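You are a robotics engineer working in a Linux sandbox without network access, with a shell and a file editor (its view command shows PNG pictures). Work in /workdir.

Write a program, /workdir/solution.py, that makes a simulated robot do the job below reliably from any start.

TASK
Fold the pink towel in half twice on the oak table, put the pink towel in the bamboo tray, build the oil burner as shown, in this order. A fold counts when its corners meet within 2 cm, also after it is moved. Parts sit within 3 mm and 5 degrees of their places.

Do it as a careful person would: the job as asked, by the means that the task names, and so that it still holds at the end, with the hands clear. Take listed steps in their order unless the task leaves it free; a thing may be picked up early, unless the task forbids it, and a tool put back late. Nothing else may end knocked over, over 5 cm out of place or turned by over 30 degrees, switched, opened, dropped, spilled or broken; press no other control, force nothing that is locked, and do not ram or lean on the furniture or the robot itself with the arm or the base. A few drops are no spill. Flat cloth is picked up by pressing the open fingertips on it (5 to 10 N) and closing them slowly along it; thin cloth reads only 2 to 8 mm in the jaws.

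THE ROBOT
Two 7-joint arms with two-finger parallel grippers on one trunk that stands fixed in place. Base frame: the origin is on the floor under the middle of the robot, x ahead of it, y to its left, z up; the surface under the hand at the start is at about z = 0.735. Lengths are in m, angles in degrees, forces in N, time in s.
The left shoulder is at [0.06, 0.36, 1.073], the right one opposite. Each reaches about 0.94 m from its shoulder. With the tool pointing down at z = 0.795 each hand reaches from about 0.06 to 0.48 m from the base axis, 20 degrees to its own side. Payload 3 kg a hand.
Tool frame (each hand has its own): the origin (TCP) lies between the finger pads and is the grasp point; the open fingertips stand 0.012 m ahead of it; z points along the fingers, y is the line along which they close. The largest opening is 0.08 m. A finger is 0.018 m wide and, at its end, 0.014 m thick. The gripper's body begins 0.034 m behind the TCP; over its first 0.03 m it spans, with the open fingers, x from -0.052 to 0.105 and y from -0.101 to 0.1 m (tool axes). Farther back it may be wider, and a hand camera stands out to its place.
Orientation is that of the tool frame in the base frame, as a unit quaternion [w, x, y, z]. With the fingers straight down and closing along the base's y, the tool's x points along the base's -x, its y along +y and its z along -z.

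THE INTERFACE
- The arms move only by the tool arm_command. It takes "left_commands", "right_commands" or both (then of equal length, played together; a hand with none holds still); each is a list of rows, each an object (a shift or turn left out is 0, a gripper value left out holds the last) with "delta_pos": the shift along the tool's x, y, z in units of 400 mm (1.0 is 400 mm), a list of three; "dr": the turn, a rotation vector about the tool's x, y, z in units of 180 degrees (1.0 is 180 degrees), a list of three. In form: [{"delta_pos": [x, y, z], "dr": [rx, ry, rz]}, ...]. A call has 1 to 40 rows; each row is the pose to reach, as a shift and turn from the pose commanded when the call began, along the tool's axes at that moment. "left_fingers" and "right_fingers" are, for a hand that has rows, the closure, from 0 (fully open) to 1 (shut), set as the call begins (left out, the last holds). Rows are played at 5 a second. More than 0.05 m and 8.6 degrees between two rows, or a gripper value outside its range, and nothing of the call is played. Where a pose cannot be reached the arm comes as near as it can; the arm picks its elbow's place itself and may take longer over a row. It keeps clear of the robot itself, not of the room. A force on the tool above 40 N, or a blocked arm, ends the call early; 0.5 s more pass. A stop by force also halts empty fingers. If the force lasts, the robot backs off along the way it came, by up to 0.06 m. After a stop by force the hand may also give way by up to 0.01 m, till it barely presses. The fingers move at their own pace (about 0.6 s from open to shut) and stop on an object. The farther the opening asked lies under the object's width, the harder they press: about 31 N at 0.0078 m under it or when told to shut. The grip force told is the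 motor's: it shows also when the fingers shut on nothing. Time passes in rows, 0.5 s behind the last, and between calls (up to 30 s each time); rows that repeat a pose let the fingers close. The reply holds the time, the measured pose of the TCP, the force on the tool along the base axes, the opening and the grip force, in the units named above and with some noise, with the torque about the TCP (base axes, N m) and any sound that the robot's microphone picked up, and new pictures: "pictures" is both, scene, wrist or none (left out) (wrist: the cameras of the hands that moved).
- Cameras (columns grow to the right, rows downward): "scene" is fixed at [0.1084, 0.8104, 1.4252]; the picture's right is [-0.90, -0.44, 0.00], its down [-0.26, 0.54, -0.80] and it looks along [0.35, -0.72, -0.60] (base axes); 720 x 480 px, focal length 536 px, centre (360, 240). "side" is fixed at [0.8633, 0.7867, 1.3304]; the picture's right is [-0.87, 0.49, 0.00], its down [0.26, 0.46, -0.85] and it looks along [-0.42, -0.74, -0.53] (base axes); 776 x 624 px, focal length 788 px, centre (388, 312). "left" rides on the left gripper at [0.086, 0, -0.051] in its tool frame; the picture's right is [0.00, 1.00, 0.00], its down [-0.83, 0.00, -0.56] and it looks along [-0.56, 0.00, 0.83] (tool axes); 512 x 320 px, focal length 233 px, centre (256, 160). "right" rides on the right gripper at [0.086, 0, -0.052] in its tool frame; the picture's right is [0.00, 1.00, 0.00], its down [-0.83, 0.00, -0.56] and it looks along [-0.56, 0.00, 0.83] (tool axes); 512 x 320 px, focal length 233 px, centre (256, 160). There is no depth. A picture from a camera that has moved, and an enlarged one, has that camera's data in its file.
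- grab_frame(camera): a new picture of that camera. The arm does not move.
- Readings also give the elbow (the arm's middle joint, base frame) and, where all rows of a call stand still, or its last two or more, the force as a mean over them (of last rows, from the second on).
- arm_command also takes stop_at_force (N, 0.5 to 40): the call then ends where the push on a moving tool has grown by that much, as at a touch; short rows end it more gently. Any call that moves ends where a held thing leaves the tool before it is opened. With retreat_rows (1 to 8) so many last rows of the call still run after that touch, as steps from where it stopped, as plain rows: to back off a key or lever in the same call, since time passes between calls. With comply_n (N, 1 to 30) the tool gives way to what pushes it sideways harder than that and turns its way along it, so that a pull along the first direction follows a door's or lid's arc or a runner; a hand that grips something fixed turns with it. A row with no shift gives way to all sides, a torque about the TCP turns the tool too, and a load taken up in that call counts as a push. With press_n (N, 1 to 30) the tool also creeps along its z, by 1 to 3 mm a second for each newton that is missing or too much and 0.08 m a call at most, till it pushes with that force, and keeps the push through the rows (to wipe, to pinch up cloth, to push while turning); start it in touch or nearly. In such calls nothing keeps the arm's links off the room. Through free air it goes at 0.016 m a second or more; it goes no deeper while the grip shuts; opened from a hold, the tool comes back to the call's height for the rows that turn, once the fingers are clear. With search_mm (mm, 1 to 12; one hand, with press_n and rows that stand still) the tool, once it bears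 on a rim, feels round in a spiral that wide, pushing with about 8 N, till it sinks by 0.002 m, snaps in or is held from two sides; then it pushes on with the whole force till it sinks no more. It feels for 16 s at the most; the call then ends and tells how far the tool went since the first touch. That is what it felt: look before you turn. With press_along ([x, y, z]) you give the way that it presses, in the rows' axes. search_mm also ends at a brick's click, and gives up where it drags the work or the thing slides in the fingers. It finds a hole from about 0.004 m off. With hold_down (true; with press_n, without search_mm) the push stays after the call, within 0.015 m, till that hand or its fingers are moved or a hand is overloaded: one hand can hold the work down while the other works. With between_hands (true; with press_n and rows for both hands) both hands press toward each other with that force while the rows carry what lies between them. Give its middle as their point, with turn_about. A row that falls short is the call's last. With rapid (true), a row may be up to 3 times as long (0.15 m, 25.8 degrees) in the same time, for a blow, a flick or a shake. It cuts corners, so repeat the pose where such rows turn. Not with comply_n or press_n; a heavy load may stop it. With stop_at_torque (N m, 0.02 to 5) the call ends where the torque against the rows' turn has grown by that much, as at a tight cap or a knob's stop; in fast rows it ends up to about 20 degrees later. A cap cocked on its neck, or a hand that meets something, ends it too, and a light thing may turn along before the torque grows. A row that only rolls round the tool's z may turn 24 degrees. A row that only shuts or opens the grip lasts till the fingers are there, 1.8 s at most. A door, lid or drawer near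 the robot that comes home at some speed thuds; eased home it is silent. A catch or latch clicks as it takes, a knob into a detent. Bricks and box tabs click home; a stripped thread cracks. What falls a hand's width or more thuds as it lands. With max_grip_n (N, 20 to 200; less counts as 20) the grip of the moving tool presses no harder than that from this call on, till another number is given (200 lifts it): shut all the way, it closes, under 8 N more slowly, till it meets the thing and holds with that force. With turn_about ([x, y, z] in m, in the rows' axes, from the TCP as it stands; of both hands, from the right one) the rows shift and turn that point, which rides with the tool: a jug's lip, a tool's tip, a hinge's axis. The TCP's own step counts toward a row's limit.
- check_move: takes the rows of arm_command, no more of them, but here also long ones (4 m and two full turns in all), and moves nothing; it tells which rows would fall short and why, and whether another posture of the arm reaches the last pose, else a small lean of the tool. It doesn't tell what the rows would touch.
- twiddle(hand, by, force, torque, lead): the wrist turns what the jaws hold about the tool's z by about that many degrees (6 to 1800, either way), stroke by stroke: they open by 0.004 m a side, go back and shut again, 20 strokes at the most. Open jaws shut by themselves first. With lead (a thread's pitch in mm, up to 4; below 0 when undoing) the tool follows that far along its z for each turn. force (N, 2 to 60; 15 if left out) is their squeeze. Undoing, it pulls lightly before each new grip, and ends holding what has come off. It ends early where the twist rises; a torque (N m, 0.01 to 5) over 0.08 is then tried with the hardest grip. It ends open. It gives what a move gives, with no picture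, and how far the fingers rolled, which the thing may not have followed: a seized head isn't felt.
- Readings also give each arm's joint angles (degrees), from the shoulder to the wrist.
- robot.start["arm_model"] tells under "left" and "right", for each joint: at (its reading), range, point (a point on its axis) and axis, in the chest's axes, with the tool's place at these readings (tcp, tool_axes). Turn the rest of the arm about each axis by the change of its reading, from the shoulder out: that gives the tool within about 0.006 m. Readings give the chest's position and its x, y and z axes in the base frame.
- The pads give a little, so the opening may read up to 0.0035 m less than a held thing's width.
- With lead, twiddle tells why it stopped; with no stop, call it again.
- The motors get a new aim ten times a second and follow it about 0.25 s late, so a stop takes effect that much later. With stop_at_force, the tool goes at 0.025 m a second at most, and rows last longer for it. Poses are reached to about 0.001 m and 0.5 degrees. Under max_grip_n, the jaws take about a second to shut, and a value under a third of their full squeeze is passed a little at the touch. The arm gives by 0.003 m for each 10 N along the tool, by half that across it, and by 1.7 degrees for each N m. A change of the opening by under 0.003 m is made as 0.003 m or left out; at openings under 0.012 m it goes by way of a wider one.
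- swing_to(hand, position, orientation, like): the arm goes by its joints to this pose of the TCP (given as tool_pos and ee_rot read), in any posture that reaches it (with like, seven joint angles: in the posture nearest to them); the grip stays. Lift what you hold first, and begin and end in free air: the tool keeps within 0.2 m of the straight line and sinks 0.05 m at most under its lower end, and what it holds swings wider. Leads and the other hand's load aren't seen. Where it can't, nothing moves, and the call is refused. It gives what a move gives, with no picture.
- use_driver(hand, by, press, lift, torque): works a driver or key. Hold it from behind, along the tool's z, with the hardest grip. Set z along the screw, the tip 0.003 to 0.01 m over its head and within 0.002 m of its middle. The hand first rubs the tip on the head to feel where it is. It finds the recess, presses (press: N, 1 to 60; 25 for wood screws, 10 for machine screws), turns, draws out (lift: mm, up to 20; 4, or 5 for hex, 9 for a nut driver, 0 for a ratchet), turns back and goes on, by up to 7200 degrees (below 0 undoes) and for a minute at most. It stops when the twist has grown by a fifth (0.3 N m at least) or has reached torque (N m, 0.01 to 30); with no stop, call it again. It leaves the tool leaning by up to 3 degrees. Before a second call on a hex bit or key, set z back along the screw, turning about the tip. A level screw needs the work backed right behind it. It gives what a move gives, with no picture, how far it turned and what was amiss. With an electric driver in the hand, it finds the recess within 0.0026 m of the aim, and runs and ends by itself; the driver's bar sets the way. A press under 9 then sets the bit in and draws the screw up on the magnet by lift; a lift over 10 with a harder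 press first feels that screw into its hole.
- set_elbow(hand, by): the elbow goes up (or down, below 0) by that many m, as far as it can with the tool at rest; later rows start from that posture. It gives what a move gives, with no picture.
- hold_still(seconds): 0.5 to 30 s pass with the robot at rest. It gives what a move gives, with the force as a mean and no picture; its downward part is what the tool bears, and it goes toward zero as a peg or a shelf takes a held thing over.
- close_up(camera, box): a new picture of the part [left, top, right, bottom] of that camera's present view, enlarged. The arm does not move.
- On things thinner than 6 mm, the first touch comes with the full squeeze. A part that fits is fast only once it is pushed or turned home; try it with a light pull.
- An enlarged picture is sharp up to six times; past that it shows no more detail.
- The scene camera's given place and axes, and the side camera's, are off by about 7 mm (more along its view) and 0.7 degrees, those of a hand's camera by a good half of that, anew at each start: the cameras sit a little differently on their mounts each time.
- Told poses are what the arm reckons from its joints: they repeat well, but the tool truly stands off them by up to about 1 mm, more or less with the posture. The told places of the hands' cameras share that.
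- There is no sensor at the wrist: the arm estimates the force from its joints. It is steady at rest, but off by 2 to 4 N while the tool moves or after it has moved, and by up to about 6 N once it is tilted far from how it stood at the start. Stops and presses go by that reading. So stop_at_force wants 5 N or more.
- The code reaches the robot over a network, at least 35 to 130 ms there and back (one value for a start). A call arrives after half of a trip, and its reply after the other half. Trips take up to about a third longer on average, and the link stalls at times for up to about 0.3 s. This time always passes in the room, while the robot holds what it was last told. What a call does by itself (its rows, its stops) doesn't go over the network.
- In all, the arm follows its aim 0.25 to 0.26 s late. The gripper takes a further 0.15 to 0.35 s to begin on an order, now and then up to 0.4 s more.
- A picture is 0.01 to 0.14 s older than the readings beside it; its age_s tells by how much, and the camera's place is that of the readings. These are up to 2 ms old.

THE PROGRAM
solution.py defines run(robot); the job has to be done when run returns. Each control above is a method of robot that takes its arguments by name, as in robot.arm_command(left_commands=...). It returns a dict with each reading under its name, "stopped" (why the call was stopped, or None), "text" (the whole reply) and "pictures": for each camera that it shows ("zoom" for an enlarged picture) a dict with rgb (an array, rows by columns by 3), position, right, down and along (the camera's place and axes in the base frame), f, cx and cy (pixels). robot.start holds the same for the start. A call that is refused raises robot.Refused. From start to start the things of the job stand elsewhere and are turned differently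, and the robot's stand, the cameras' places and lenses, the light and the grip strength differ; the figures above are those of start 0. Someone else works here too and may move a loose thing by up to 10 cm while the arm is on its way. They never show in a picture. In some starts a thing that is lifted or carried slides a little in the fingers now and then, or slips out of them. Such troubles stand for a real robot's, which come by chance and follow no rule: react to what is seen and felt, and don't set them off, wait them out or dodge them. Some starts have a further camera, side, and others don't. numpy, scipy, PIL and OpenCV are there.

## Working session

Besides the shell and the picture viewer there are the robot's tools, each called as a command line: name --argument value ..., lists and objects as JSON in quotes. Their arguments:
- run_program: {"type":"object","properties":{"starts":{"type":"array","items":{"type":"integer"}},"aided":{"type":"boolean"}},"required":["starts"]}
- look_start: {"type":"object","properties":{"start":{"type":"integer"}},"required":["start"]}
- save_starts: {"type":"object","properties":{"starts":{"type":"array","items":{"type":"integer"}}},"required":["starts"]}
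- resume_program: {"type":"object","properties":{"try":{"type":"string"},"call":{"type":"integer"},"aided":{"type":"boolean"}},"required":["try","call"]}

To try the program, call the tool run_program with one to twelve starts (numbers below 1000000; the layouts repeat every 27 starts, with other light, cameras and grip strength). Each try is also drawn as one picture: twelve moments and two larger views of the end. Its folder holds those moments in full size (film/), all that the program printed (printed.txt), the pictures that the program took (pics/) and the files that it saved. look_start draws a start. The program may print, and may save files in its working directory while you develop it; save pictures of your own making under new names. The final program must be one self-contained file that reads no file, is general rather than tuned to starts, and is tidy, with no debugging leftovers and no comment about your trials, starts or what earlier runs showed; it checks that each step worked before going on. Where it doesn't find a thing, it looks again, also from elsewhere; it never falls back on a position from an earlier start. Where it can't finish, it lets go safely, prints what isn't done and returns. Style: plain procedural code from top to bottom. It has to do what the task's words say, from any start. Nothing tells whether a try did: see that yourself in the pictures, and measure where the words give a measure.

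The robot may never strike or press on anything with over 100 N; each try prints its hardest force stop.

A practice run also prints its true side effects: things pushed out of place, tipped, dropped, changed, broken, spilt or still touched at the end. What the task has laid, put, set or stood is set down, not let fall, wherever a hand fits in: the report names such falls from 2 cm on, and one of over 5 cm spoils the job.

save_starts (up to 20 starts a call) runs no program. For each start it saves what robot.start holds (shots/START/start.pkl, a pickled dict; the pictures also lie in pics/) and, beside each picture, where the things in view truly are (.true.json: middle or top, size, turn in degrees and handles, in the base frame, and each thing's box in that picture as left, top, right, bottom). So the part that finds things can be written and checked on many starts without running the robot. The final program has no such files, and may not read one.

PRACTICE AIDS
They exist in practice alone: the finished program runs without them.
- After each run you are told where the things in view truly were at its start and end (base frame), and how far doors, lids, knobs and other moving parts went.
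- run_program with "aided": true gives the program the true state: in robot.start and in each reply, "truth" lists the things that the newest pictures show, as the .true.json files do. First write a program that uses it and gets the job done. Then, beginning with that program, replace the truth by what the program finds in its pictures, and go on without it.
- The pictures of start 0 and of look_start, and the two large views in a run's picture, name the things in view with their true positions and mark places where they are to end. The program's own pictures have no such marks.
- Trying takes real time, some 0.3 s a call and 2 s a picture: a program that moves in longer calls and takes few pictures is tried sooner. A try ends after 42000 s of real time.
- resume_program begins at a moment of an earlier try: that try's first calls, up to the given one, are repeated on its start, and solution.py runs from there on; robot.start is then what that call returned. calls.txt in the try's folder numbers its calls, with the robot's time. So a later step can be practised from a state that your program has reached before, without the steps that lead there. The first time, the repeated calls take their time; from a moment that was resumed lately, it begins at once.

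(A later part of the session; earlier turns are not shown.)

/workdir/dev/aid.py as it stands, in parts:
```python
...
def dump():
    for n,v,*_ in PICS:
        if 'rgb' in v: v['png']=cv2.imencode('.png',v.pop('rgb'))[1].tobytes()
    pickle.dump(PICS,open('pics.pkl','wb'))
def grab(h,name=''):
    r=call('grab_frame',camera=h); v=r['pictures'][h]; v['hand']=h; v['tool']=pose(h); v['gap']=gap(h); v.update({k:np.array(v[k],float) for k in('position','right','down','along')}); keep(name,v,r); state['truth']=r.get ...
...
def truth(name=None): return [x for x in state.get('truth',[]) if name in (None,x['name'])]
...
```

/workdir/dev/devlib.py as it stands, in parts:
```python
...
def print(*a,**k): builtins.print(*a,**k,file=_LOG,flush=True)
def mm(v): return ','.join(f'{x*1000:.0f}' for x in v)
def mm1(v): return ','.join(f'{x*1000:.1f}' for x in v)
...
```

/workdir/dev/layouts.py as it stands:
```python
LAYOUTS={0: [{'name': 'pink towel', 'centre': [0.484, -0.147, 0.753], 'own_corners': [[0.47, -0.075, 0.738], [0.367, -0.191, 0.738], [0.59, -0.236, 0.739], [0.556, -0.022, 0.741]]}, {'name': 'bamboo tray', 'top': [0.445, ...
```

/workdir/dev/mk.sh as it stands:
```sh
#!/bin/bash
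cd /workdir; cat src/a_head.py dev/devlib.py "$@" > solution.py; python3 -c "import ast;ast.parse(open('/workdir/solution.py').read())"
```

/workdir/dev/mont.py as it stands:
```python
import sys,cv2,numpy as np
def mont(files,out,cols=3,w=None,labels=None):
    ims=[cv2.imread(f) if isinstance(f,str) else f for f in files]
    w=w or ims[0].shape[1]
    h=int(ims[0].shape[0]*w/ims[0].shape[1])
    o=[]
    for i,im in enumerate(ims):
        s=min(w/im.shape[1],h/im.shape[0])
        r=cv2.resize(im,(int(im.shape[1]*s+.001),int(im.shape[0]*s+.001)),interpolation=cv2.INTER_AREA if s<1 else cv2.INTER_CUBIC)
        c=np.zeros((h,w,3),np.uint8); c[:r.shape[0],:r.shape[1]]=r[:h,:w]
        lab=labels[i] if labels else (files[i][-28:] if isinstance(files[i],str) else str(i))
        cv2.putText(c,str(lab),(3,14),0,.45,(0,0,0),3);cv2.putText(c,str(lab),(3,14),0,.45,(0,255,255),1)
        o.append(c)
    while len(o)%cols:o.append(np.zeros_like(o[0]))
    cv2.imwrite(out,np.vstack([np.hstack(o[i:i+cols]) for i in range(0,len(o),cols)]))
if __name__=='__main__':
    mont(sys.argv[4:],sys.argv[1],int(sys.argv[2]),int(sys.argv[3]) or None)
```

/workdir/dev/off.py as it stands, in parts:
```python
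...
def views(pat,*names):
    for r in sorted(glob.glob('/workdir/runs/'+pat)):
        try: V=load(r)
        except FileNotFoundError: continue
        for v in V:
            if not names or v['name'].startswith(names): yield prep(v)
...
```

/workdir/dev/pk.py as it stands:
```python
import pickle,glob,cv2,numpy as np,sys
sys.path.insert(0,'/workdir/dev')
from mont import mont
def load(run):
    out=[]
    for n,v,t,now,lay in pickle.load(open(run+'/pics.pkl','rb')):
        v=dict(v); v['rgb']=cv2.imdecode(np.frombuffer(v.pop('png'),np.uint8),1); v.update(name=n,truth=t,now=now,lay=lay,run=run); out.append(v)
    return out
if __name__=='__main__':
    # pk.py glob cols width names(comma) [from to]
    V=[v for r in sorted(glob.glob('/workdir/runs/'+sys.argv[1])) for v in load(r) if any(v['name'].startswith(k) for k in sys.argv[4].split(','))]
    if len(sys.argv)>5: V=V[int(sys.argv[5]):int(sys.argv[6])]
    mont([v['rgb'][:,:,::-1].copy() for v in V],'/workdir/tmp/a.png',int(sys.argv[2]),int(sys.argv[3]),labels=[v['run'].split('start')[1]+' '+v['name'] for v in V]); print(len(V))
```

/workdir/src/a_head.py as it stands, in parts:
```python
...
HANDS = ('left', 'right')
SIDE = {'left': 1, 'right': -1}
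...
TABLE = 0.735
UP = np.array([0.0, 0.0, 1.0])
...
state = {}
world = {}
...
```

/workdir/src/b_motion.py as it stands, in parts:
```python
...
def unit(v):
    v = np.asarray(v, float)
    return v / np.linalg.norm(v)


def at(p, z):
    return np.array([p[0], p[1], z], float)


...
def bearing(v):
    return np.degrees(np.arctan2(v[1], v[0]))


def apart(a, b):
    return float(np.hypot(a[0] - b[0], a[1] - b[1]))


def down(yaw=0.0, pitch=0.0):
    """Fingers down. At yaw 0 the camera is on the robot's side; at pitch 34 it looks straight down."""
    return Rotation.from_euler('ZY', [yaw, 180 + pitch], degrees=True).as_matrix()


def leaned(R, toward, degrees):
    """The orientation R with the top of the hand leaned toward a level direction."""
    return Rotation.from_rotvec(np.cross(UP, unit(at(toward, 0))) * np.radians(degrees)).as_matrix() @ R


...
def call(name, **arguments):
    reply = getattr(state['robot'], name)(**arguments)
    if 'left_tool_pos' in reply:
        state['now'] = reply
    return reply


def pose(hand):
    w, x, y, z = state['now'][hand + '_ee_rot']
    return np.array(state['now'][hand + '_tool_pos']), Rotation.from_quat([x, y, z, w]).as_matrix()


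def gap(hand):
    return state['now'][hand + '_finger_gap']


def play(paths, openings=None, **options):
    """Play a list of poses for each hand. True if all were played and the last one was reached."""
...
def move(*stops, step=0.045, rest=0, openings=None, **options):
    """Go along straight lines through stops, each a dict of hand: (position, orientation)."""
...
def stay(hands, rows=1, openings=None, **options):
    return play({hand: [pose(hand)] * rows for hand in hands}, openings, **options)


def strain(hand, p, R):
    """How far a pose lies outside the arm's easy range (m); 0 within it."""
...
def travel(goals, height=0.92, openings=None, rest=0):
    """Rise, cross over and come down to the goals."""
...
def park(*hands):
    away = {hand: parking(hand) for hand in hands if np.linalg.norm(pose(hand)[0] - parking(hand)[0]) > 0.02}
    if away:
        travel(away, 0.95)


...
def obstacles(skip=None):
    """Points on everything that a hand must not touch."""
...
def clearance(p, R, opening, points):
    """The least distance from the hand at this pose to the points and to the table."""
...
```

View /workdir/tmp/a.png

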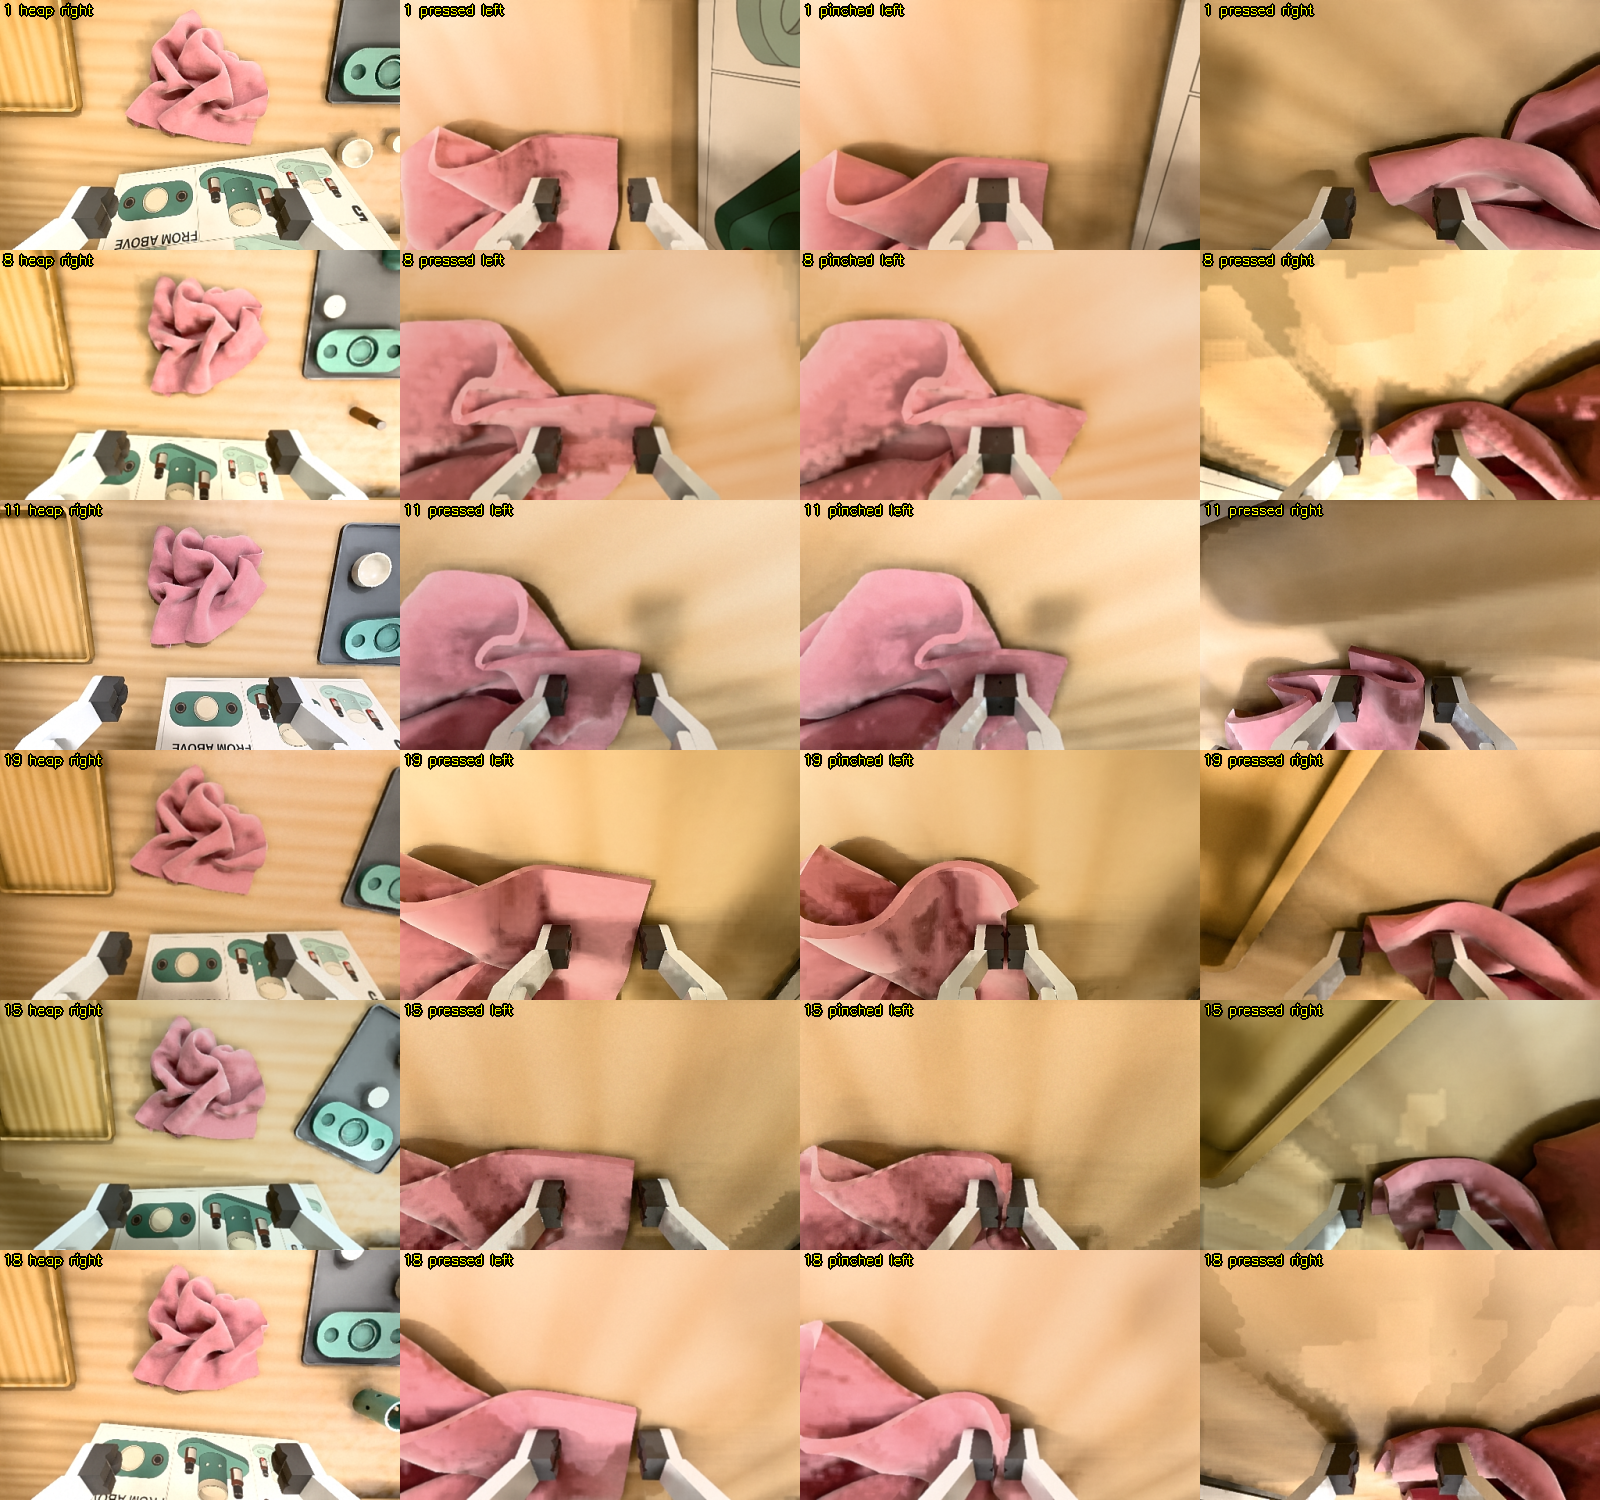

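```bash
cd /workdir; ls runs/018_start2; wc -l runs/018_start2/calls.txt; sed -n '45,200p' runs/018_start2/calls.txt | cut -c1-110; ls dev; python3 - <<'E'
import sys; sys.path.insert(0,'dev')
from off import *
for v in views('018_start2','fold2'): print([t for t in v['truth'] if 'towel' in t['name']])
E
python3 dev/pk.py 018_start2 4 400 laid,half,down,fold1,top,fold2,lifted,over,in,end
```

```text
calls.txt
film
film.png
log.txt
pics
pics.pkl
printed.txt
solution.py
105 runs/018_start2/calls.txt
45 80.5 s arm_command
46 84.2 s arm_command
47 87.0 s arm_command
48 87.0 s grab_frame
49 92.2 s arm_command
50 93.7 s arm_command
51 94.9 s arm_command
52 95.0 s grab_frame
53 95.1 s grab_frame
54 96.5 s arm_command
55 98.0 s arm_command
56 99.5 s arm_command
57 101.2 s arm_command
58 101.3 s grab_frame
59 101.4 s grab_frame
60 105.9 s arm_command
61 106.0 s grab_frame
62 109.5 s arm_command
63 109.6 s grab_frame
64 109.7 s grab_frame
65 113.0 s arm_command
66 113.1 s grab_frame
67 113.1 s grab_frame
68 116.3 s arm_command
69 119.5 s arm_command
70 122.8 s arm_command
71 122.9 s grab_frame
72 125.0 s arm_command
73 126.6 s arm_command
74 127.7 s arm_command
75 127.8 s grab_frame
76 129.3 s arm_command
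77 130.8 s arm_command
78 132.3 s arm_command
79 133.7 s arm_command
80 133.8 s grab_frame
81 136.5 s arm_command
82 136.6 s grab_frame
83 139.2 s arm_command
84 139.2 s grab_frame
85 142.0 s arm_command
86 143.8 s arm_command
87 143.9 s grab_frame
88 147.6 s arm_command
89 149.3 s arm_command
90 150.5 s arm_command
91 150.6 s grab_frame
92 152.0 s arm_command
93 153.5 s arm_command
94 154.9 s arm_command
95 157.5 s arm_command
96 157.5 s grab_frame
97 160.3 s arm_command
98 160.4 s grab_frame
99 163.8 s arm_command
100 163.8 s grab_frame
101 166.8 s arm_command
102 166.8 s grab_frame
103 169.6 s arm_command
104 171.2 s arm_command
105 171.5 s grab_frame
aid.py
b1.py
c0.py
c1.py
col.py
devlib.py
e1.py
e10.py
e11.py
e12.py
e13.py
e14.py
e2.py
e3.py
e4.py
e5.py
e6.py
e7.py
e8.py
e9.py
free.py
k1.py
lay.py
layouts.py
lg.sh
lib0.py
mk.sh
mont.py
off.py
pk.py
room.py
show.py
t1.py
tl.py
[{'name': 'pink towel', 'centre': [0.432, -0.193, 0.748], 'corners': [[0.351, -0.281, 0.739], [0.499, -0.293, 0.738], [0.516, -0.109, 0.747], [0.368, -0.087, 0.748]], 'top_z': 0.776, 'own_corners': [[0.352, -0.276, 0.744], [0.37, -0.286, 0.744], [0.351, -0.281, 0.739], [0.351, -0.27, 0.755]], 'lies_open': 0.27}]
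13
```

View /workdir/tmp/a.png

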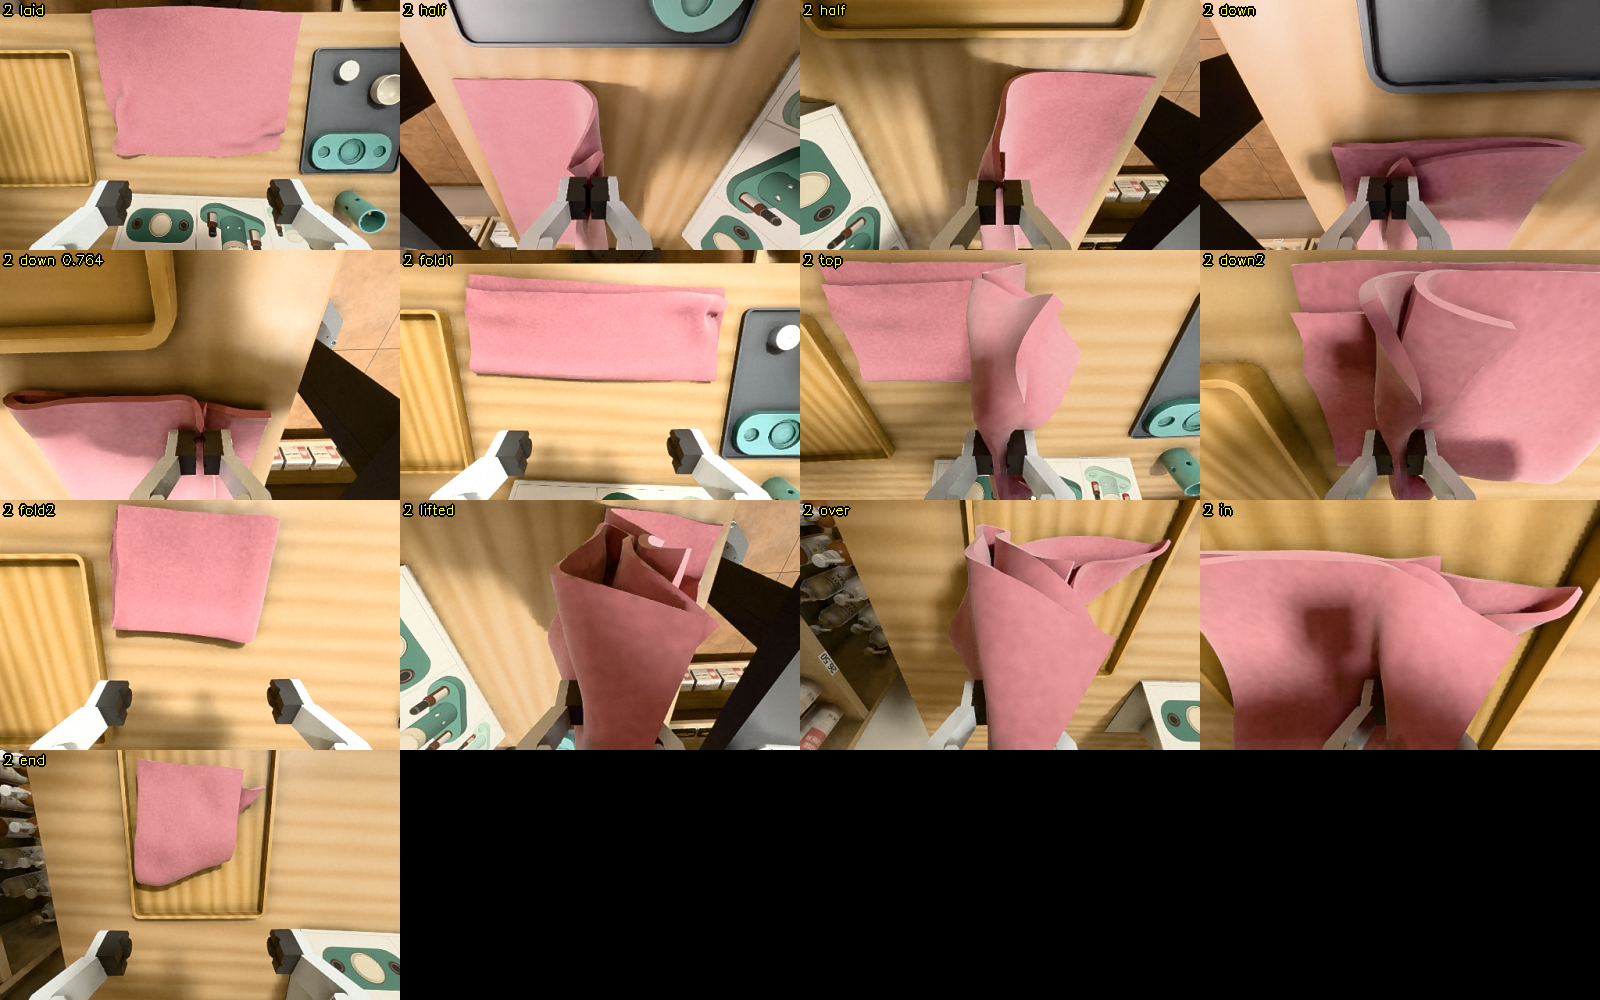

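```bash
cd /workdir; cat > dev/kit.py <<'E'
def begin(robot,n):
    state['robot']=robot; call('hold_still',seconds=.5)
    L=LAYOUTS[n]; state['lay']={'n':n}; g=lambda n:[t for t in L if t['name']==n]
    b=g('bamboo tray')[0]; b=np.array(b.get('top') or b['centre'])
    world.update(bamboo=b,front=b[0]-.2,middle=b[1]+.345)
def look(h,target,dist,name,yaw=0):
    for pitch in (21,30,10,0,40,-10,-20):
        R=down(yaw,pitch); p=target-dist*R@unit([-.365,0,.931])-R@[.086,0,-.051]
        if strain(h,p,R)==0 and clearance(p,R,.08,obstacles())>.02: break
    travel({h:(p,R)},.88,{h:.08},rest=1); return grab(h,name)
def tow(tag,h=None):
    if h: grab(h,tag)
    t=truth('pink towel')
    if not t: print(tag,'no towel'); return None
    t=t[0]; c=np.array(t['own_corners']); state['quad']=np.array(t['corners']); state['mid']=np.array(t['centre'])
    print(tag,' '.join(mm(p) for p in c),'open',t['lies_open'],'top',t['top_z']); return c
def rel(tag,h=None,ref=2):
    if h: grab(h,tag)
    t=truth('pink towel')
    if not t: print(tag,'no towel'); return None
    t=t[0]; c=np.array(t['own_corners']); state['quad']=np.array(t['corners']); state['mid']=np.array(t['centre'])
    print(f'{tag}: spread',mm([max(apart(p,q) for p in c for q in c)]),'ref',mm(c[ref]),'|',' '.join(mm(p-c[ref]) for p in c),'open',t['lies_open'],'top',t['top_z']); return c
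def facing(h,n,pref):
    return pref+(bearing(n)+90-pref+90)%180-90
def run(robot):
    try: job(robot)
    finally: dump()
E
cat > dev/x1.py <<'E'
def job(robot):
    begin(robot,2); b=world['bamboo']; h='right'
    c=rel('start',h); M=state['quad'].mean(0); print(mm(M))
    R=down(90); travel({'left':(np.array([M[0]+.03,M[1]+.3,.88]),down(-90,-25))},.9,{'left':.08})
    travel({h:(at(M,.80),R)},.88,{h:.08}); move({h:(at(M,.77),R)},step=.005,stop_at_force=8); stay([h],4,press_n=9); print('pressed',mm(pose(h)[0])); rel('pressed','left')
    for g in (.07,.06,.05,.04,.03,.02,0):
        stay([h],1,{h:g},press_n=9); print(mm(pose(h)[0]),mm1([gap(h)]),state['now']['right_grip_force'])
    rel('pinched','left'); grab(h,'pinched'); G=pose(h)[0]
    move({h:(G+UP*.04,R)},step=.01); rel('up4','left'); move({h:(G+UP*.1,R)},step=.01); rel('up10','left'); grab(h,'up10'); print(mm1([gap(h)]))
    move({h:(G+UP*.01,R)},step=.01); rel('down','left'); stay([h],3,press_n=6)
    for g in (.035,.045,.055,.065,.08): stay([h],1,{h:g},press_n=6); print(mm(pose(h)[0]),mm1([gap(h)]))
    rel('opened','left'); move({h:(G+UP*.12,R)},step=.02); rel('end','left'); grab(h,'end')
E
cat > dev/x.sh <<'E'
#!/bin/bash
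cd /workdir; dev/mk.sh src/b_motion.py src/c_see.py dev/layouts.py dev/aid.py dev/kit.py "$@"
E
chmod +x dev/x.sh; dev/x.sh dev/x1.py
```

```text
(no output)
```

resume_program --try "018_start2" --call 87 --aided true

```text
start 2: the program ran to its end; ended at 180 s after 33 calls; force stops 0; side effects: none; picture: runs/019_start2/film.png
truly, at the start (base frame, m): pink towel middle [0.55, -0.074, 0.754], its own corners [[0.551, -0.006, 0.738], [0.428, -0.101, 0.738], [0.634, -0.185, 0.74], [0.641, 0.035, 0.741]], 34% lying open; oak table top [0.685, -0.09, 0.735], turned -90.0 degrees; bamboo tray top [0.545, -0.435, 0.74], turned -90.0 degrees; burner base middle [0.613, 0.245, 0.746], turned -90.0 degrees; unlit tealight middle [0.49, 0.094, 0.743], turned -142.0 degrees; burner chimney middle [0.748, 0.223, 0.769], turned -14.0 degrees; oil dish middle [0.482, 0.295, 0.749], turned 95.0 degrees; geranium oil bottle middle [0.432, 0.41, 0.765], turned -139.0 degrees; geranium oil bottle middle [0.462, 0.034, 0.765], turned 160.0 degrees; burner parts tray middle [0.535, 0.255, 0.739], turned -90.0 degrees; bamboo tray middle [0.545, -0.435, 0.745], turned -90.0 degrees; oil burner leaflet middle [0.824, -0.043, 0.868], turned -93.0 degrees
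truly, at the end (base frame, m): pink towel middle [0.423, -0.192, 0.754], its own corners [[0.367, -0.278, 0.738], [0.38, -0.291, 0.738], [0.411, -0.275, 0.738], [0.357, -0.271, 0.749]], 23% lying open; oak table top [0.685, -0.09, 0.735], turned -90.0 degrees; bamboo tray top [0.545, -0.435, 0.74], turned -90.0 degrees; burner base middle [0.613, 0.245, 0.746], turned -90.0 degrees; unlit tealight middle [0.445, 0.209, 0.747], turned 8.0 degrees; burner chimney middle [0.745, 0.27, 0.769], turned -13.0 degrees; oil dish middle [0.482, 0.295, 0.749], turned 95.0 degrees; geranium oil bottle middle [0.432, 0.41, 0.765], turned -139.0 degrees; geranium oil bottle middle [0.525, 0.391, 0.765], turned 160.0 degrees; burner parts tray middle [0.535, 0.255, 0.739], turned -90.0 degrees; bamboo tray middle [0.545, -0.435, 0.745], turned -90.0 degrees; oil burner leaflet middle [0.824, -0.043, 0.868], turned -93.0 degrees
```

```bash
cd /workdir; cat runs/019_start2/log.txt; python3 dev/pk.py 019_start2 4 400 ''
```

```text
start: spread 25 ref 351,-281,739 | 1,5,5 19,-5,5 0,0,0 0,11,16 open 0.27 top 0.776
434,-192,743
pressed 434,-193,763
pressed: spread 27 ref 351,-281,739 | 1,6,6 19,-5,5 0,0,0 -1,13,16 open 0.26 top 0.776
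434,-192,761 70.3 2.0
434,-192,760 58.5 1.1
434,-192,761 49.2 2.7
434,-192,761 40.3 4.2
434,-192,761 30.3 6.2
434,-192,762 21.8 11.2
435,-192,762 16.6 34.6
pinched: spread 33 ref 365,-269,739 | 2,10,7 17,-9,5 0,0,0 2,20,23 open 0.2 top 0.787
up4: spread 26 ref 395,-282,738 | 11,8,6 15,-4,6 0,0,0 -1,16,14 open 0.16 top 0.823
up10: spread 28 ref 425,-273,774 | -10,0,33 -5,-11,29 0,0,0 -25,8,40 open 0.15 top 0.887
15.9
down: spread 47 ref 429,-275,738 | -39,0,0 -28,-13,0 0,0,0 -46,9,8 open 0.17 top 0.798
435,-191,772 34.8
435,-191,770 44.8
435,-191,769 54.8
435,-191,767 64.4
435,-191,765 79.5
opened: spread 58 ref 411,-275,738 | -48,-2,3 -34,-15,2 0,0,0 -57,8,14 open 0.23 top 0.781
end: spread 54 ref 411,-275,738 | -44,-3,0 -31,-16,0 0,0,0 -54,4,11 open 0.23 top 0.781
11
```

View /workdir/tmp/a.png

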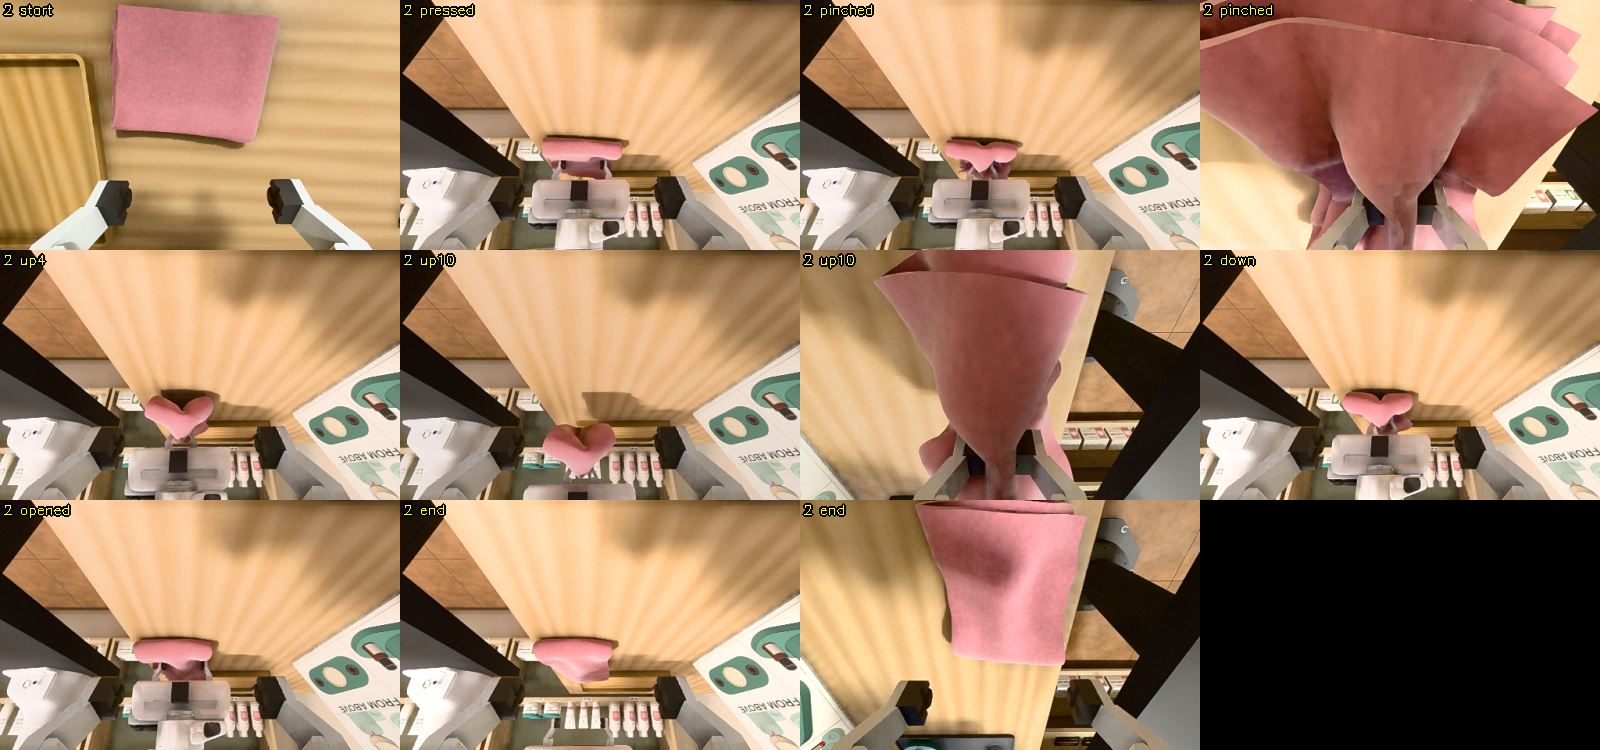

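```bash
cd /workdir; ls -t dev/*.py | head -20; ls runs | head -40 | tr '\n' ' '; for f in dev/e11.py dev/e12.py; do echo "## $f"; cat $f; done
```

```text
dev/x1.py
dev/kit.py
dev/k1.py
dev/aid.py
dev/t1.py
dev/off.py
dev/col.py
dev/pk.py
dev/b1.py
dev/layouts.py
dev/devlib.py
dev/tl.py
dev/e14.py
dev/e13.py
dev/e12.py
dev/c1.py
dev/e11.py
dev/room.py
dev/e10.py
dev/e9.py
003_start0 004_start0 005_start0 006_start19 006_start21 006_start22 007_start19 008_start19 009_start19 010_start11 010_start19 010_start21 010_start46 011_start21 012_start21 013_start21 014_start21 015_start0 015_start11 015_start17 015_start2 015_start5 015_start8 016_start21 017_start0 017_start1 017_start10 017_start11 017_start2 017_start3 017_start4 017_start5 017_start6 017_start7 017_start8 017_start9 018_start1 018_start11 018_start15 018_start16 ## dev/e11.py
def run(robot):
    S['robot']=robot; note(robot.start)
    b=np.array([.495,-.435,.74]); front=b[0]-.2; yc=b[1]+.115+.04+.197
    c=tow('fold1'); print(S['now']['left_joint angles'],S['now']['left_tool_pos'])
    park('left')
    A=(c[0]+c[3])/2; B=(c[1]+c[2])/2; e=unit(P3(A-B,0)); n=np.array([e[1],-e[0],0])
    D=.045
    G=edge_pinch({'right':(B+D*n,-e,0)},opening=.044,roll=8,z=.742,out=.007,gaps=(.034,.024,.014))['right']
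    c=tow('held',None); A=(c[0]+c[3])/2
    R0=down(yaw_for('right',e,0)); E=A+D*n
    def at(s,z): return {'right':(P3(E-e*s,z),R0)}
    through([{'right':(P3(G+.005*e,.785),R0)},at(.30,.86),at(.19,.915)],step=.025); wide('right'); tow('top',None)
    through([at(.11,.85),at(.045,.782)],step=.02); wide('right'); tow('down',None)
    through([at(.035,.78),at(.015,.778)],step=.015,fingers={'right':.5}); wide('right'); tow('open',None)
    through([at(-.03,.782),at(-.04,.84)],step=.015); wide('right'); tow('swept',None)
    move({'right':((front+.13,yc+.1,.9),down(0,34))}); c=tow('fold2')
## dev/e12.py
def rest(r): return [l for l in r['text'].split('\n') if not l.startswith(('left_','right_','chest','t:'))]
def run(robot):
    S['robot']=robot; note(robot.start)
    park('left')
    for p in [(.5,-.2,.9),(.5,0,.85),(.5,.1,.85),(.5,.2,.85),(.35,.2,.85),(.3,.1,.85),(.3,-.1,.85),(.27,-.2,.85),(.27,-.3,.85)]:
        r=move({'right':(p,down(0))}); print(p,r['right_tool_pos'],r['right_joint angles'],r['right_elbow'],rest(r))
    for p in [(.5,.3,.85),(.2,0,.85),(.8,0,.85)]:
        r=robot.check_move(right_commands=rows_for('right',[(np.array(p),down(0))])); print(p,r)
    r=robot.set_elbow(hand='right',by=.3); note(r); print(r['right_joint angles'],r['right_elbow'],rest(r),r['t'])
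    r=robot.set_elbow(hand='left',by=.3); note(r); print(r['left_joint angles'],r['left_elbow'],rest(r),r['t'])
    r=robot.set_elbow(hand='right',by=-.05); note(r); print(r['right_joint angles'],r['right_elbow'],rest(r),r['t'])
```

```bash
cd /workdir; cat dev/e10.py; cat runs/010_start21/log.txt 2>/dev/null | cut -c1-200 | tail -15
```

```text
def run(robot):
    S['robot']=robot; note(robot.start)
    b=np.array([.495,-.435,.74]); front=b[0]-.2; yc=b[1]+.115+.04+.197
    B=np.array([.332,.094,0])
    through([{'left':(P3(B,z),down(-45))} for z in(.9,.82)],step=.04); move({'left':(P3(B,.79),None)},step=.01,rest=1)
    play({'left':[pose('left')]},{'left':1},max_grip_n=20); say('bottle')
    through([{'left':(P3(p,z),down(-45))} for p,z in((B,.9),((.35,.42),.9),((.35,.42),.80))],step=.04)
    move({'left':(P3((.35,.42),.78),None)},step=.003,stop_at_force=5); say('set')
    play({'left':[pose('left')]},{'left':.3},max_grip_n=200); move({'left':(P3((.35,.42),.92),None)})
    c=tow('flat')
    e=unit(P3(c[0]-c[1],0)); n=np.array([e[1],-e[0],0])
    move({'left':((front+.2,yc+.2,.92),down(-90)),'right':((front+.2,yc-.2,.92),down(90))})
    G=edge_pinch({'left':(c[0]-.02*e,n,-90),'right':(c[1]+.02*e,n,90)})
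    w=np.linalg.norm(G['left']-G['right'])/2
    through([{h:(P3(G[h],.79),pose(h)[1]) for h in HANDS},both(front+.12,yc,w,1.03),both(front+.02,yc,w,1.04)]+[both(front+.02,yc,w,1.04)]*5,step=.035); tow('hang',None)
    through([both(front+.035,yc,w,1.01),both(front+.175,yc,w,.875)],step=.025); c=tow('half',None)
    e=unit(P3(c[3]-c[2],0)); n=np.array([e[1],-e[0],0])
    RR={h:down(yaw_for(h,n,p)) for h,p in(('left',-90),('right',90))}
    E={'left':(c[3]+c[2])/2+w*e,'right':(c[3]+c[2])/2-w*e}
    def at(s,z): return {h:(P3(E[h]+n*s,z),RR[h]) for h in HANDS}
    through([at(.13,.862),at(.08,.815),at(.04,.772)],step=.02); tow('down',None)
    wide('left');wide('right')
    through([at(.03,.77),at(.015,.768),at(-.03,.772),at(-.04,.83)],step=.015,fingers={h:.6 for h in HANDS})
    top(front+.15,yc); c=tow('fold1')
    A=(c[0]+c[3])/2; B=(c[1]+c[2])/2; e=unit(P3(A-B,0)); n=np.array([e[1],-e[0],0])
    G=edge_pinch({'right':(B+.06*n,-e,0)},opening=.044,roll=8,z=.742,out=.007,gaps=(.034,.024,.014))['right']
    c=tow('held',None); A=(c[0]+c[3])/2
    R0=down(yaw_for('right',e,0)); E=A+.06*n
    def at(s,z): return {'right':(P3(E-e*s,z),R0)}
    through([{'right':(P3(G+.005*e,.785),R0)},at(.30,.86),at(.19,.915)],step=.025); wide('right'); grab('side'); tow('top',None)
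    through([at(.11,.85),at(.045,.782)],step=.02); wide('right'); tow('down',None)
    through([at(.035,.78),at(.015,.778),at(-.03,.782),at(-.04,.84)],step=.015,fingers={'right':.5}); wide('right')
    top(front+.15,yc+.1); c=tow('fold2')
held own 580,109,739 625,-279,739 363,-314,741 315,79,740 open 0.96 top 0.754
fold1 own 342,74,751 371,-309,760 361,-313,740 315,78,740 open 0.53 top 0.76
STOP stopped in row 2 (right hand): the force on the tool passed its limit at 82 N (the readings are from after the stop); the commanded pose is now the measured one
STOP stopped in row 1 (right hand): the force on the tool passed its limit at 76 N (the readings are from after the stop); the commanded pose is now the measured one
STOP stopped in row 1 (right hand): the force on the tool passed its limit at 51 N (the readings are from after the stop); the commanded pose is now the measured one
[233] pinched 418,-289,769 gap=0.0 g=25.4
held own 342,74,751 371,-309,760 361,-313,740 315,78,740 open 0.53 top 0.76
down own 342,74,751 371,-309,760 361,-313,740 315,78,740 open 0.53 top 0.76
fold2 own 342,74,751 371,-309,760 361,-313,740 315,78,740 open 0.53 top 0.76
[289] pinched 405,-140,756 gap=5.7 g=6.5
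held own 337,46,746 372,-309,760 361,-314,740 313,53,739 open 0.49 top 0.762
[304] lifted 416,-259,958 gap=5.5 g=6.2
lifted own 345,-223,758 361,-302,791 363,-318,741 442,-87,740 open 0.21 top 0.963
down own 375,-380,771 396,-395,793 385,-308,758 439,-264,739 open 0.28 top 0.795
end own 370,-384,771 371,-416,786 385,-307,758 439,-264,739 open 0.29 top 0.787
```

```bash
cd /workdir; cat >> dev/kit.py <<'E'
def pinch(spec,opening=.04,lean=5,out=.005,z=.74,force=6,n=3):
    g={h:(at(p-(opening/2-out)*nn,z+.011),leaned(R,nn,lean)) for h,(p,nn,R) in spec.items()}
    travel({h:(p+UP*.028,R) for h,(p,R) in g.items()},.86,{h:opening for h in g})
    move({h:(p+UP*.004,R) for h,(p,R) in g.items()},step=.005,stop_at_force=8)
    stay(g,3,press_n=force)
    d=(opening-2*(z-.735))/(n+1) if z>.741 else .01
    for k in range(1,n+1):
        play({h:[(pose(h)[0]-spec[h][1]*d/2*s,pose(h)[1]) for s in (.5,1)] for h in g},{h:opening-k*d for h in g},press_n=force)
    stay(g,1,{h:0 for h in g},press_n=force)
    print('pinched',' | '.join(mm(pose(h)[0])+' gap '+mm1([gap(h)]) for h in g))
def ridge(h,p,R,opening=.08,force=9):
    travel({h:(at(p,.80),R)},.86,{h:opening}); move({h:(at(p,.768),R)},step=.005,stop_at_force=8); stay([h],4,press_n=force); z=pose(h)[0][2]
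    for g in np.arange(opening-.012,.025,-.012): stay([h],1,{h:g},press_n=force)
    stay([h],1,{h:0},press_n=force); print('ridge',mm([z]),mm(pose(h)[0]),'gap',mm1([gap(h)]))
E
cat > dev/x2.py <<'E'
def job(robot):
    begin(robot,2); b=world['bamboo']; f=world['front']; y0=b[1]+.155; yc=y0+.197; xe=f+.025
    l,r,far=0,1,{0:3,1:2}
    P={h:pose(h) for h in HANDS}; w=apart(P['left'][0],P['right'][0])/2; RR={'left':down(-90),'right':down(90)}
    def both(x,w,z): return {h:(np.array([x,yc+SIDE[h]*w,z]),RR[h]) for h in HANDS}
    move({h:(at(P[h][0],.79),P[h][1]) for h in HANDS},both(xe+.1,w,.95),both(xe+.1,w,1.06),both(xe-.02,w,1.05),step=.035,rest=3)
    move(both(xe+.015,w,1.015),both(xe+.181,w,.875),step=.025); c=tow('half','right')
    A,B=c[far[l]],c[far[r]]; e=unit(at(A-B,0)); nn=np.array([-e[1],e[0],0]); RR={h:down(facing(h,nn,-90*SIDE[h])) for h in HANDS}
    def near_edge(s,z): return {h:(at((A+B)/2+SIDE[h]*w*e-nn*s,z),RR[h]) for h in HANDS}
    move(near_edge(.13,.862),near_edge(.08,.815),near_edge(.03,.772),step=.02); grab('left','down'); rel('down','right')
    move(near_edge(.022,.77),near_edge(.015,.768),step=.008,openings={h:.032 for h in HANDS}); grab('left','open'); rel('open','right')
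    move(near_edge(-.03,.772),step=.012); grab('left','swept'); rel('swept','right'); move(near_edge(-.04,.84)); park('left')
    look('right',np.array([xe+.07,yc,TABLE]),.3,'fold1'); c=tow('fold1'); print('  F1',mm1((c[l]-c[far[l]])[:2]),mm1((c[r]-c[far[r]])[:2]))
    A=(c[r]+c[far[r]])/2; B=(c[l]+c[far[l]])/2; e=unit(at(A-B,0)); nn=np.array([e[1],-e[0],0]); D=.07; R0=down(facing('right',e,0))
    pinch({'right':(A-D*nn,e,R0)},opening=.044,lean=8,out=.007,z=.742); c=tow(f'held','right'); G=pose('right')[0]
    def to_end(s,z): return {'right':(at(B-D*nn+e*s,z),R0)}
    move({'right':(at(G-.005*e,.785),R0)},to_end(.30,.86),to_end(.19,.915),step=.025); tow('top','right')
    move(to_end(.11,.85),to_end(.045,.782),step=.02); tow('down2','right')
    move(to_end(.035,.78),to_end(.015,.778),to_end(-.03,.782),to_end(-.04,.84),step=.015,openings={'right':.04})
    look('right',np.array([xe+.09,yc+.1,TABLE]),.25,'fold2'); c=rel('fold2',ref=3)
    q=state['quad']; q=q[np.argsort(q[:,1])[:2]]; U=q.mean(0); h='right'; R=down(facing(h,nn,90)); print('U',mm(U))
    travel({'left':(np.array([U[0],U[1]+.3,.90]),down(-90,-25))},.9,{'left':.08})
    ridge(h,U-.035*e,R); rel('pinched','left',3); grab(h,'pinched'); G=pose(h)[0]; R=down(90)
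    move({h:(G+UP*.015,R)},{h:(np.array([b[0],b[1]+.19,.79]),R)},step=.015); rel('near','left',3)
    travel({'left':(np.array([b[0],b[1]+.4,.90]),down(-90,-25))},.9,{'left':.08})
    move({h:(np.array([b[0],b[1]+.15,.81]),R)},{h:(np.array([b[0],b[1]+.05,.805]),R)},step=.015); rel('over','left',3)
    move({h:(np.array([b[0],b[1]-.075,.785]),R)},step=.015); rel('in','left',3); stay([h],4,press_n=5)
    for g in (.035,.05,.065,.08): stay([h],1,{h:g},press_n=5)
    rel('opened','left',3); move({h:(at(pose(h)[0],.86),R)},step=.02); park('left'); look(h,b,.3,'end'); rel('end',ref=3)
E
dev/x.sh dev/x2.py
```

```text
(no output)
```

resume_program --try "018_start2" --call 59 --aided true

```text
start 2: the program ran to its end; ended at 187 s after 60 calls; force stops 0; side effects: none; picture: runs/020_start2/film.png
truly, at the start (base frame, m): pink towel middle [0.55, -0.074, 0.754], its own corners [[0.551, -0.006, 0.738], [0.428, -0.101, 0.738], [0.634, -0.185, 0.74], [0.641, 0.035, 0.741]], 34% lying open; oak table top [0.685, -0.09, 0.735], turned -90.0 degrees; bamboo tray top [0.545, -0.435, 0.74], turned -90.0 degrees; burner base middle [0.613, 0.245, 0.746], turned -90.0 degrees; unlit tealight middle [0.49, 0.094, 0.743], turned -142.0 degrees; burner chimney middle [0.748, 0.223, 0.769], turned -14.0 degrees; oil dish middle [0.482, 0.295, 0.749], turned 95.0 degrees; geranium oil bottle middle [0.432, 0.41, 0.765], turned -139.0 degrees; geranium oil bottle middle [0.462, 0.034, 0.765], turned 160.0 degrees; burner parts tray middle [0.535, 0.255, 0.739], turned -90.0 degrees; bamboo tray middle [0.545, -0.435, 0.745], turned -90.0 degrees; oil burner leaflet middle [0.824, -0.043, 0.868], turned -93.0 degrees
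truly, at the end (base frame, m): pink towel middle [0.538, -0.452, 0.757], its own corners [[0.459, -0.377, 0.746], [0.477, -0.353, 0.761], [0.469, -0.372, 0.766], [0.492, -0.361, 0.743]], 23% lying open; oak table top [0.685, -0.09, 0.735], turned -90.0 degrees; bamboo tray top [0.545, -0.435, 0.74], turned -90.0 degrees; burner base middle [0.613, 0.245, 0.746], turned -90.0 degrees; unlit tealight middle [0.445, 0.209, 0.747], turned 8.0 degrees; burner chimney middle [0.745, 0.27, 0.769], turned -13.0 degrees; oil dish middle [0.482, 0.295, 0.749], turned 95.0 degrees; geranium oil bottle middle [0.432, 0.41, 0.765], turned -139.0 degrees; geranium oil bottle middle [0.525, 0.391, 0.765], turned 160.0 degrees; bamboo tray middle [0.545, -0.435, 0.745], turned -90.0 degrees; burner parts tray middle [0.535, 0.255, 0.739], turned -90.0 degrees
```

```bash
cd /workdir; cat runs/020_start2/log.txt; python3 dev/pk.py 020_start2 4 400 ''
```

```text
half 559,108,854 549,-278,854 382,-281,743 403,113,738 open 0.6 top 0.877
down: spread 395 ref 380,-281,744 | 61,386,7 31,0,7 0,0,0 23,394,-6 open 0.51 top 0.773
open: spread 394 ref 377,-280,742 | 36,388,4 5,3,5 0,0,0 25,393,-4 open 0.51 top 0.762
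swept: spread 394 ref 377,-280,742 | 35,387,4 5,3,5 0,0,0 25,393,-4 open 0.51 top 0.762
fold1 412,107,746 382,-277,747 377,-280,742 402,113,738 open 0.51 top 0.762
  F1 10.0,-6.0 5.0,3.0
pinched 452,-255,753 gap 9.6
held 410,105,745 395,-280,746 391,-283,738 402,111,738 open 0.49 top 0.761
top 408,97,746 405,-108,908 402,-109,896 400,103,738 open 0.27 top 0.92
down2 407,99,747 416,36,789 416,29,771 400,105,738 open 0.25 top 0.791
fold2: spread 18 ref 399,113,738 | 8,-6,9 12,12,21 6,-4,31 0,0,0 open 0.26 top 0.781
U 460,-80,752
ridge 764 463,-44,761 gap 17.0
pinched: spread 18 ref 398,105,738 | 6,-5,8 11,12,20 6,-5,26 0,0,0 open 0.22 top 0.78
near: spread 20 ref 462,-109,738 | 6,-6,6 12,13,5 6,-3,14 0,0,0 open 0.2 top 0.805
over: spread 25 ref 465,-260,738 | 6,-4,6 17,18,0 11,2,13 0,0,0 open 0.19 top 0.823
in: spread 35 ref 491,-364,743 | -30,-18,2 -14,8,16 -22,-12,21 0,0,0 open 0.21 top 0.804
opened: spread 37 ref 492,-361,743 | -33,-16,3 -15,8,18 -23,-11,23 0,0,0 open 0.23 top 0.789
end: spread 37 ref 492,-361,743 | -33,-16,3 -15,8,18 -23,-11,23 0,0,0 open 0.23 top 0.789
19
```

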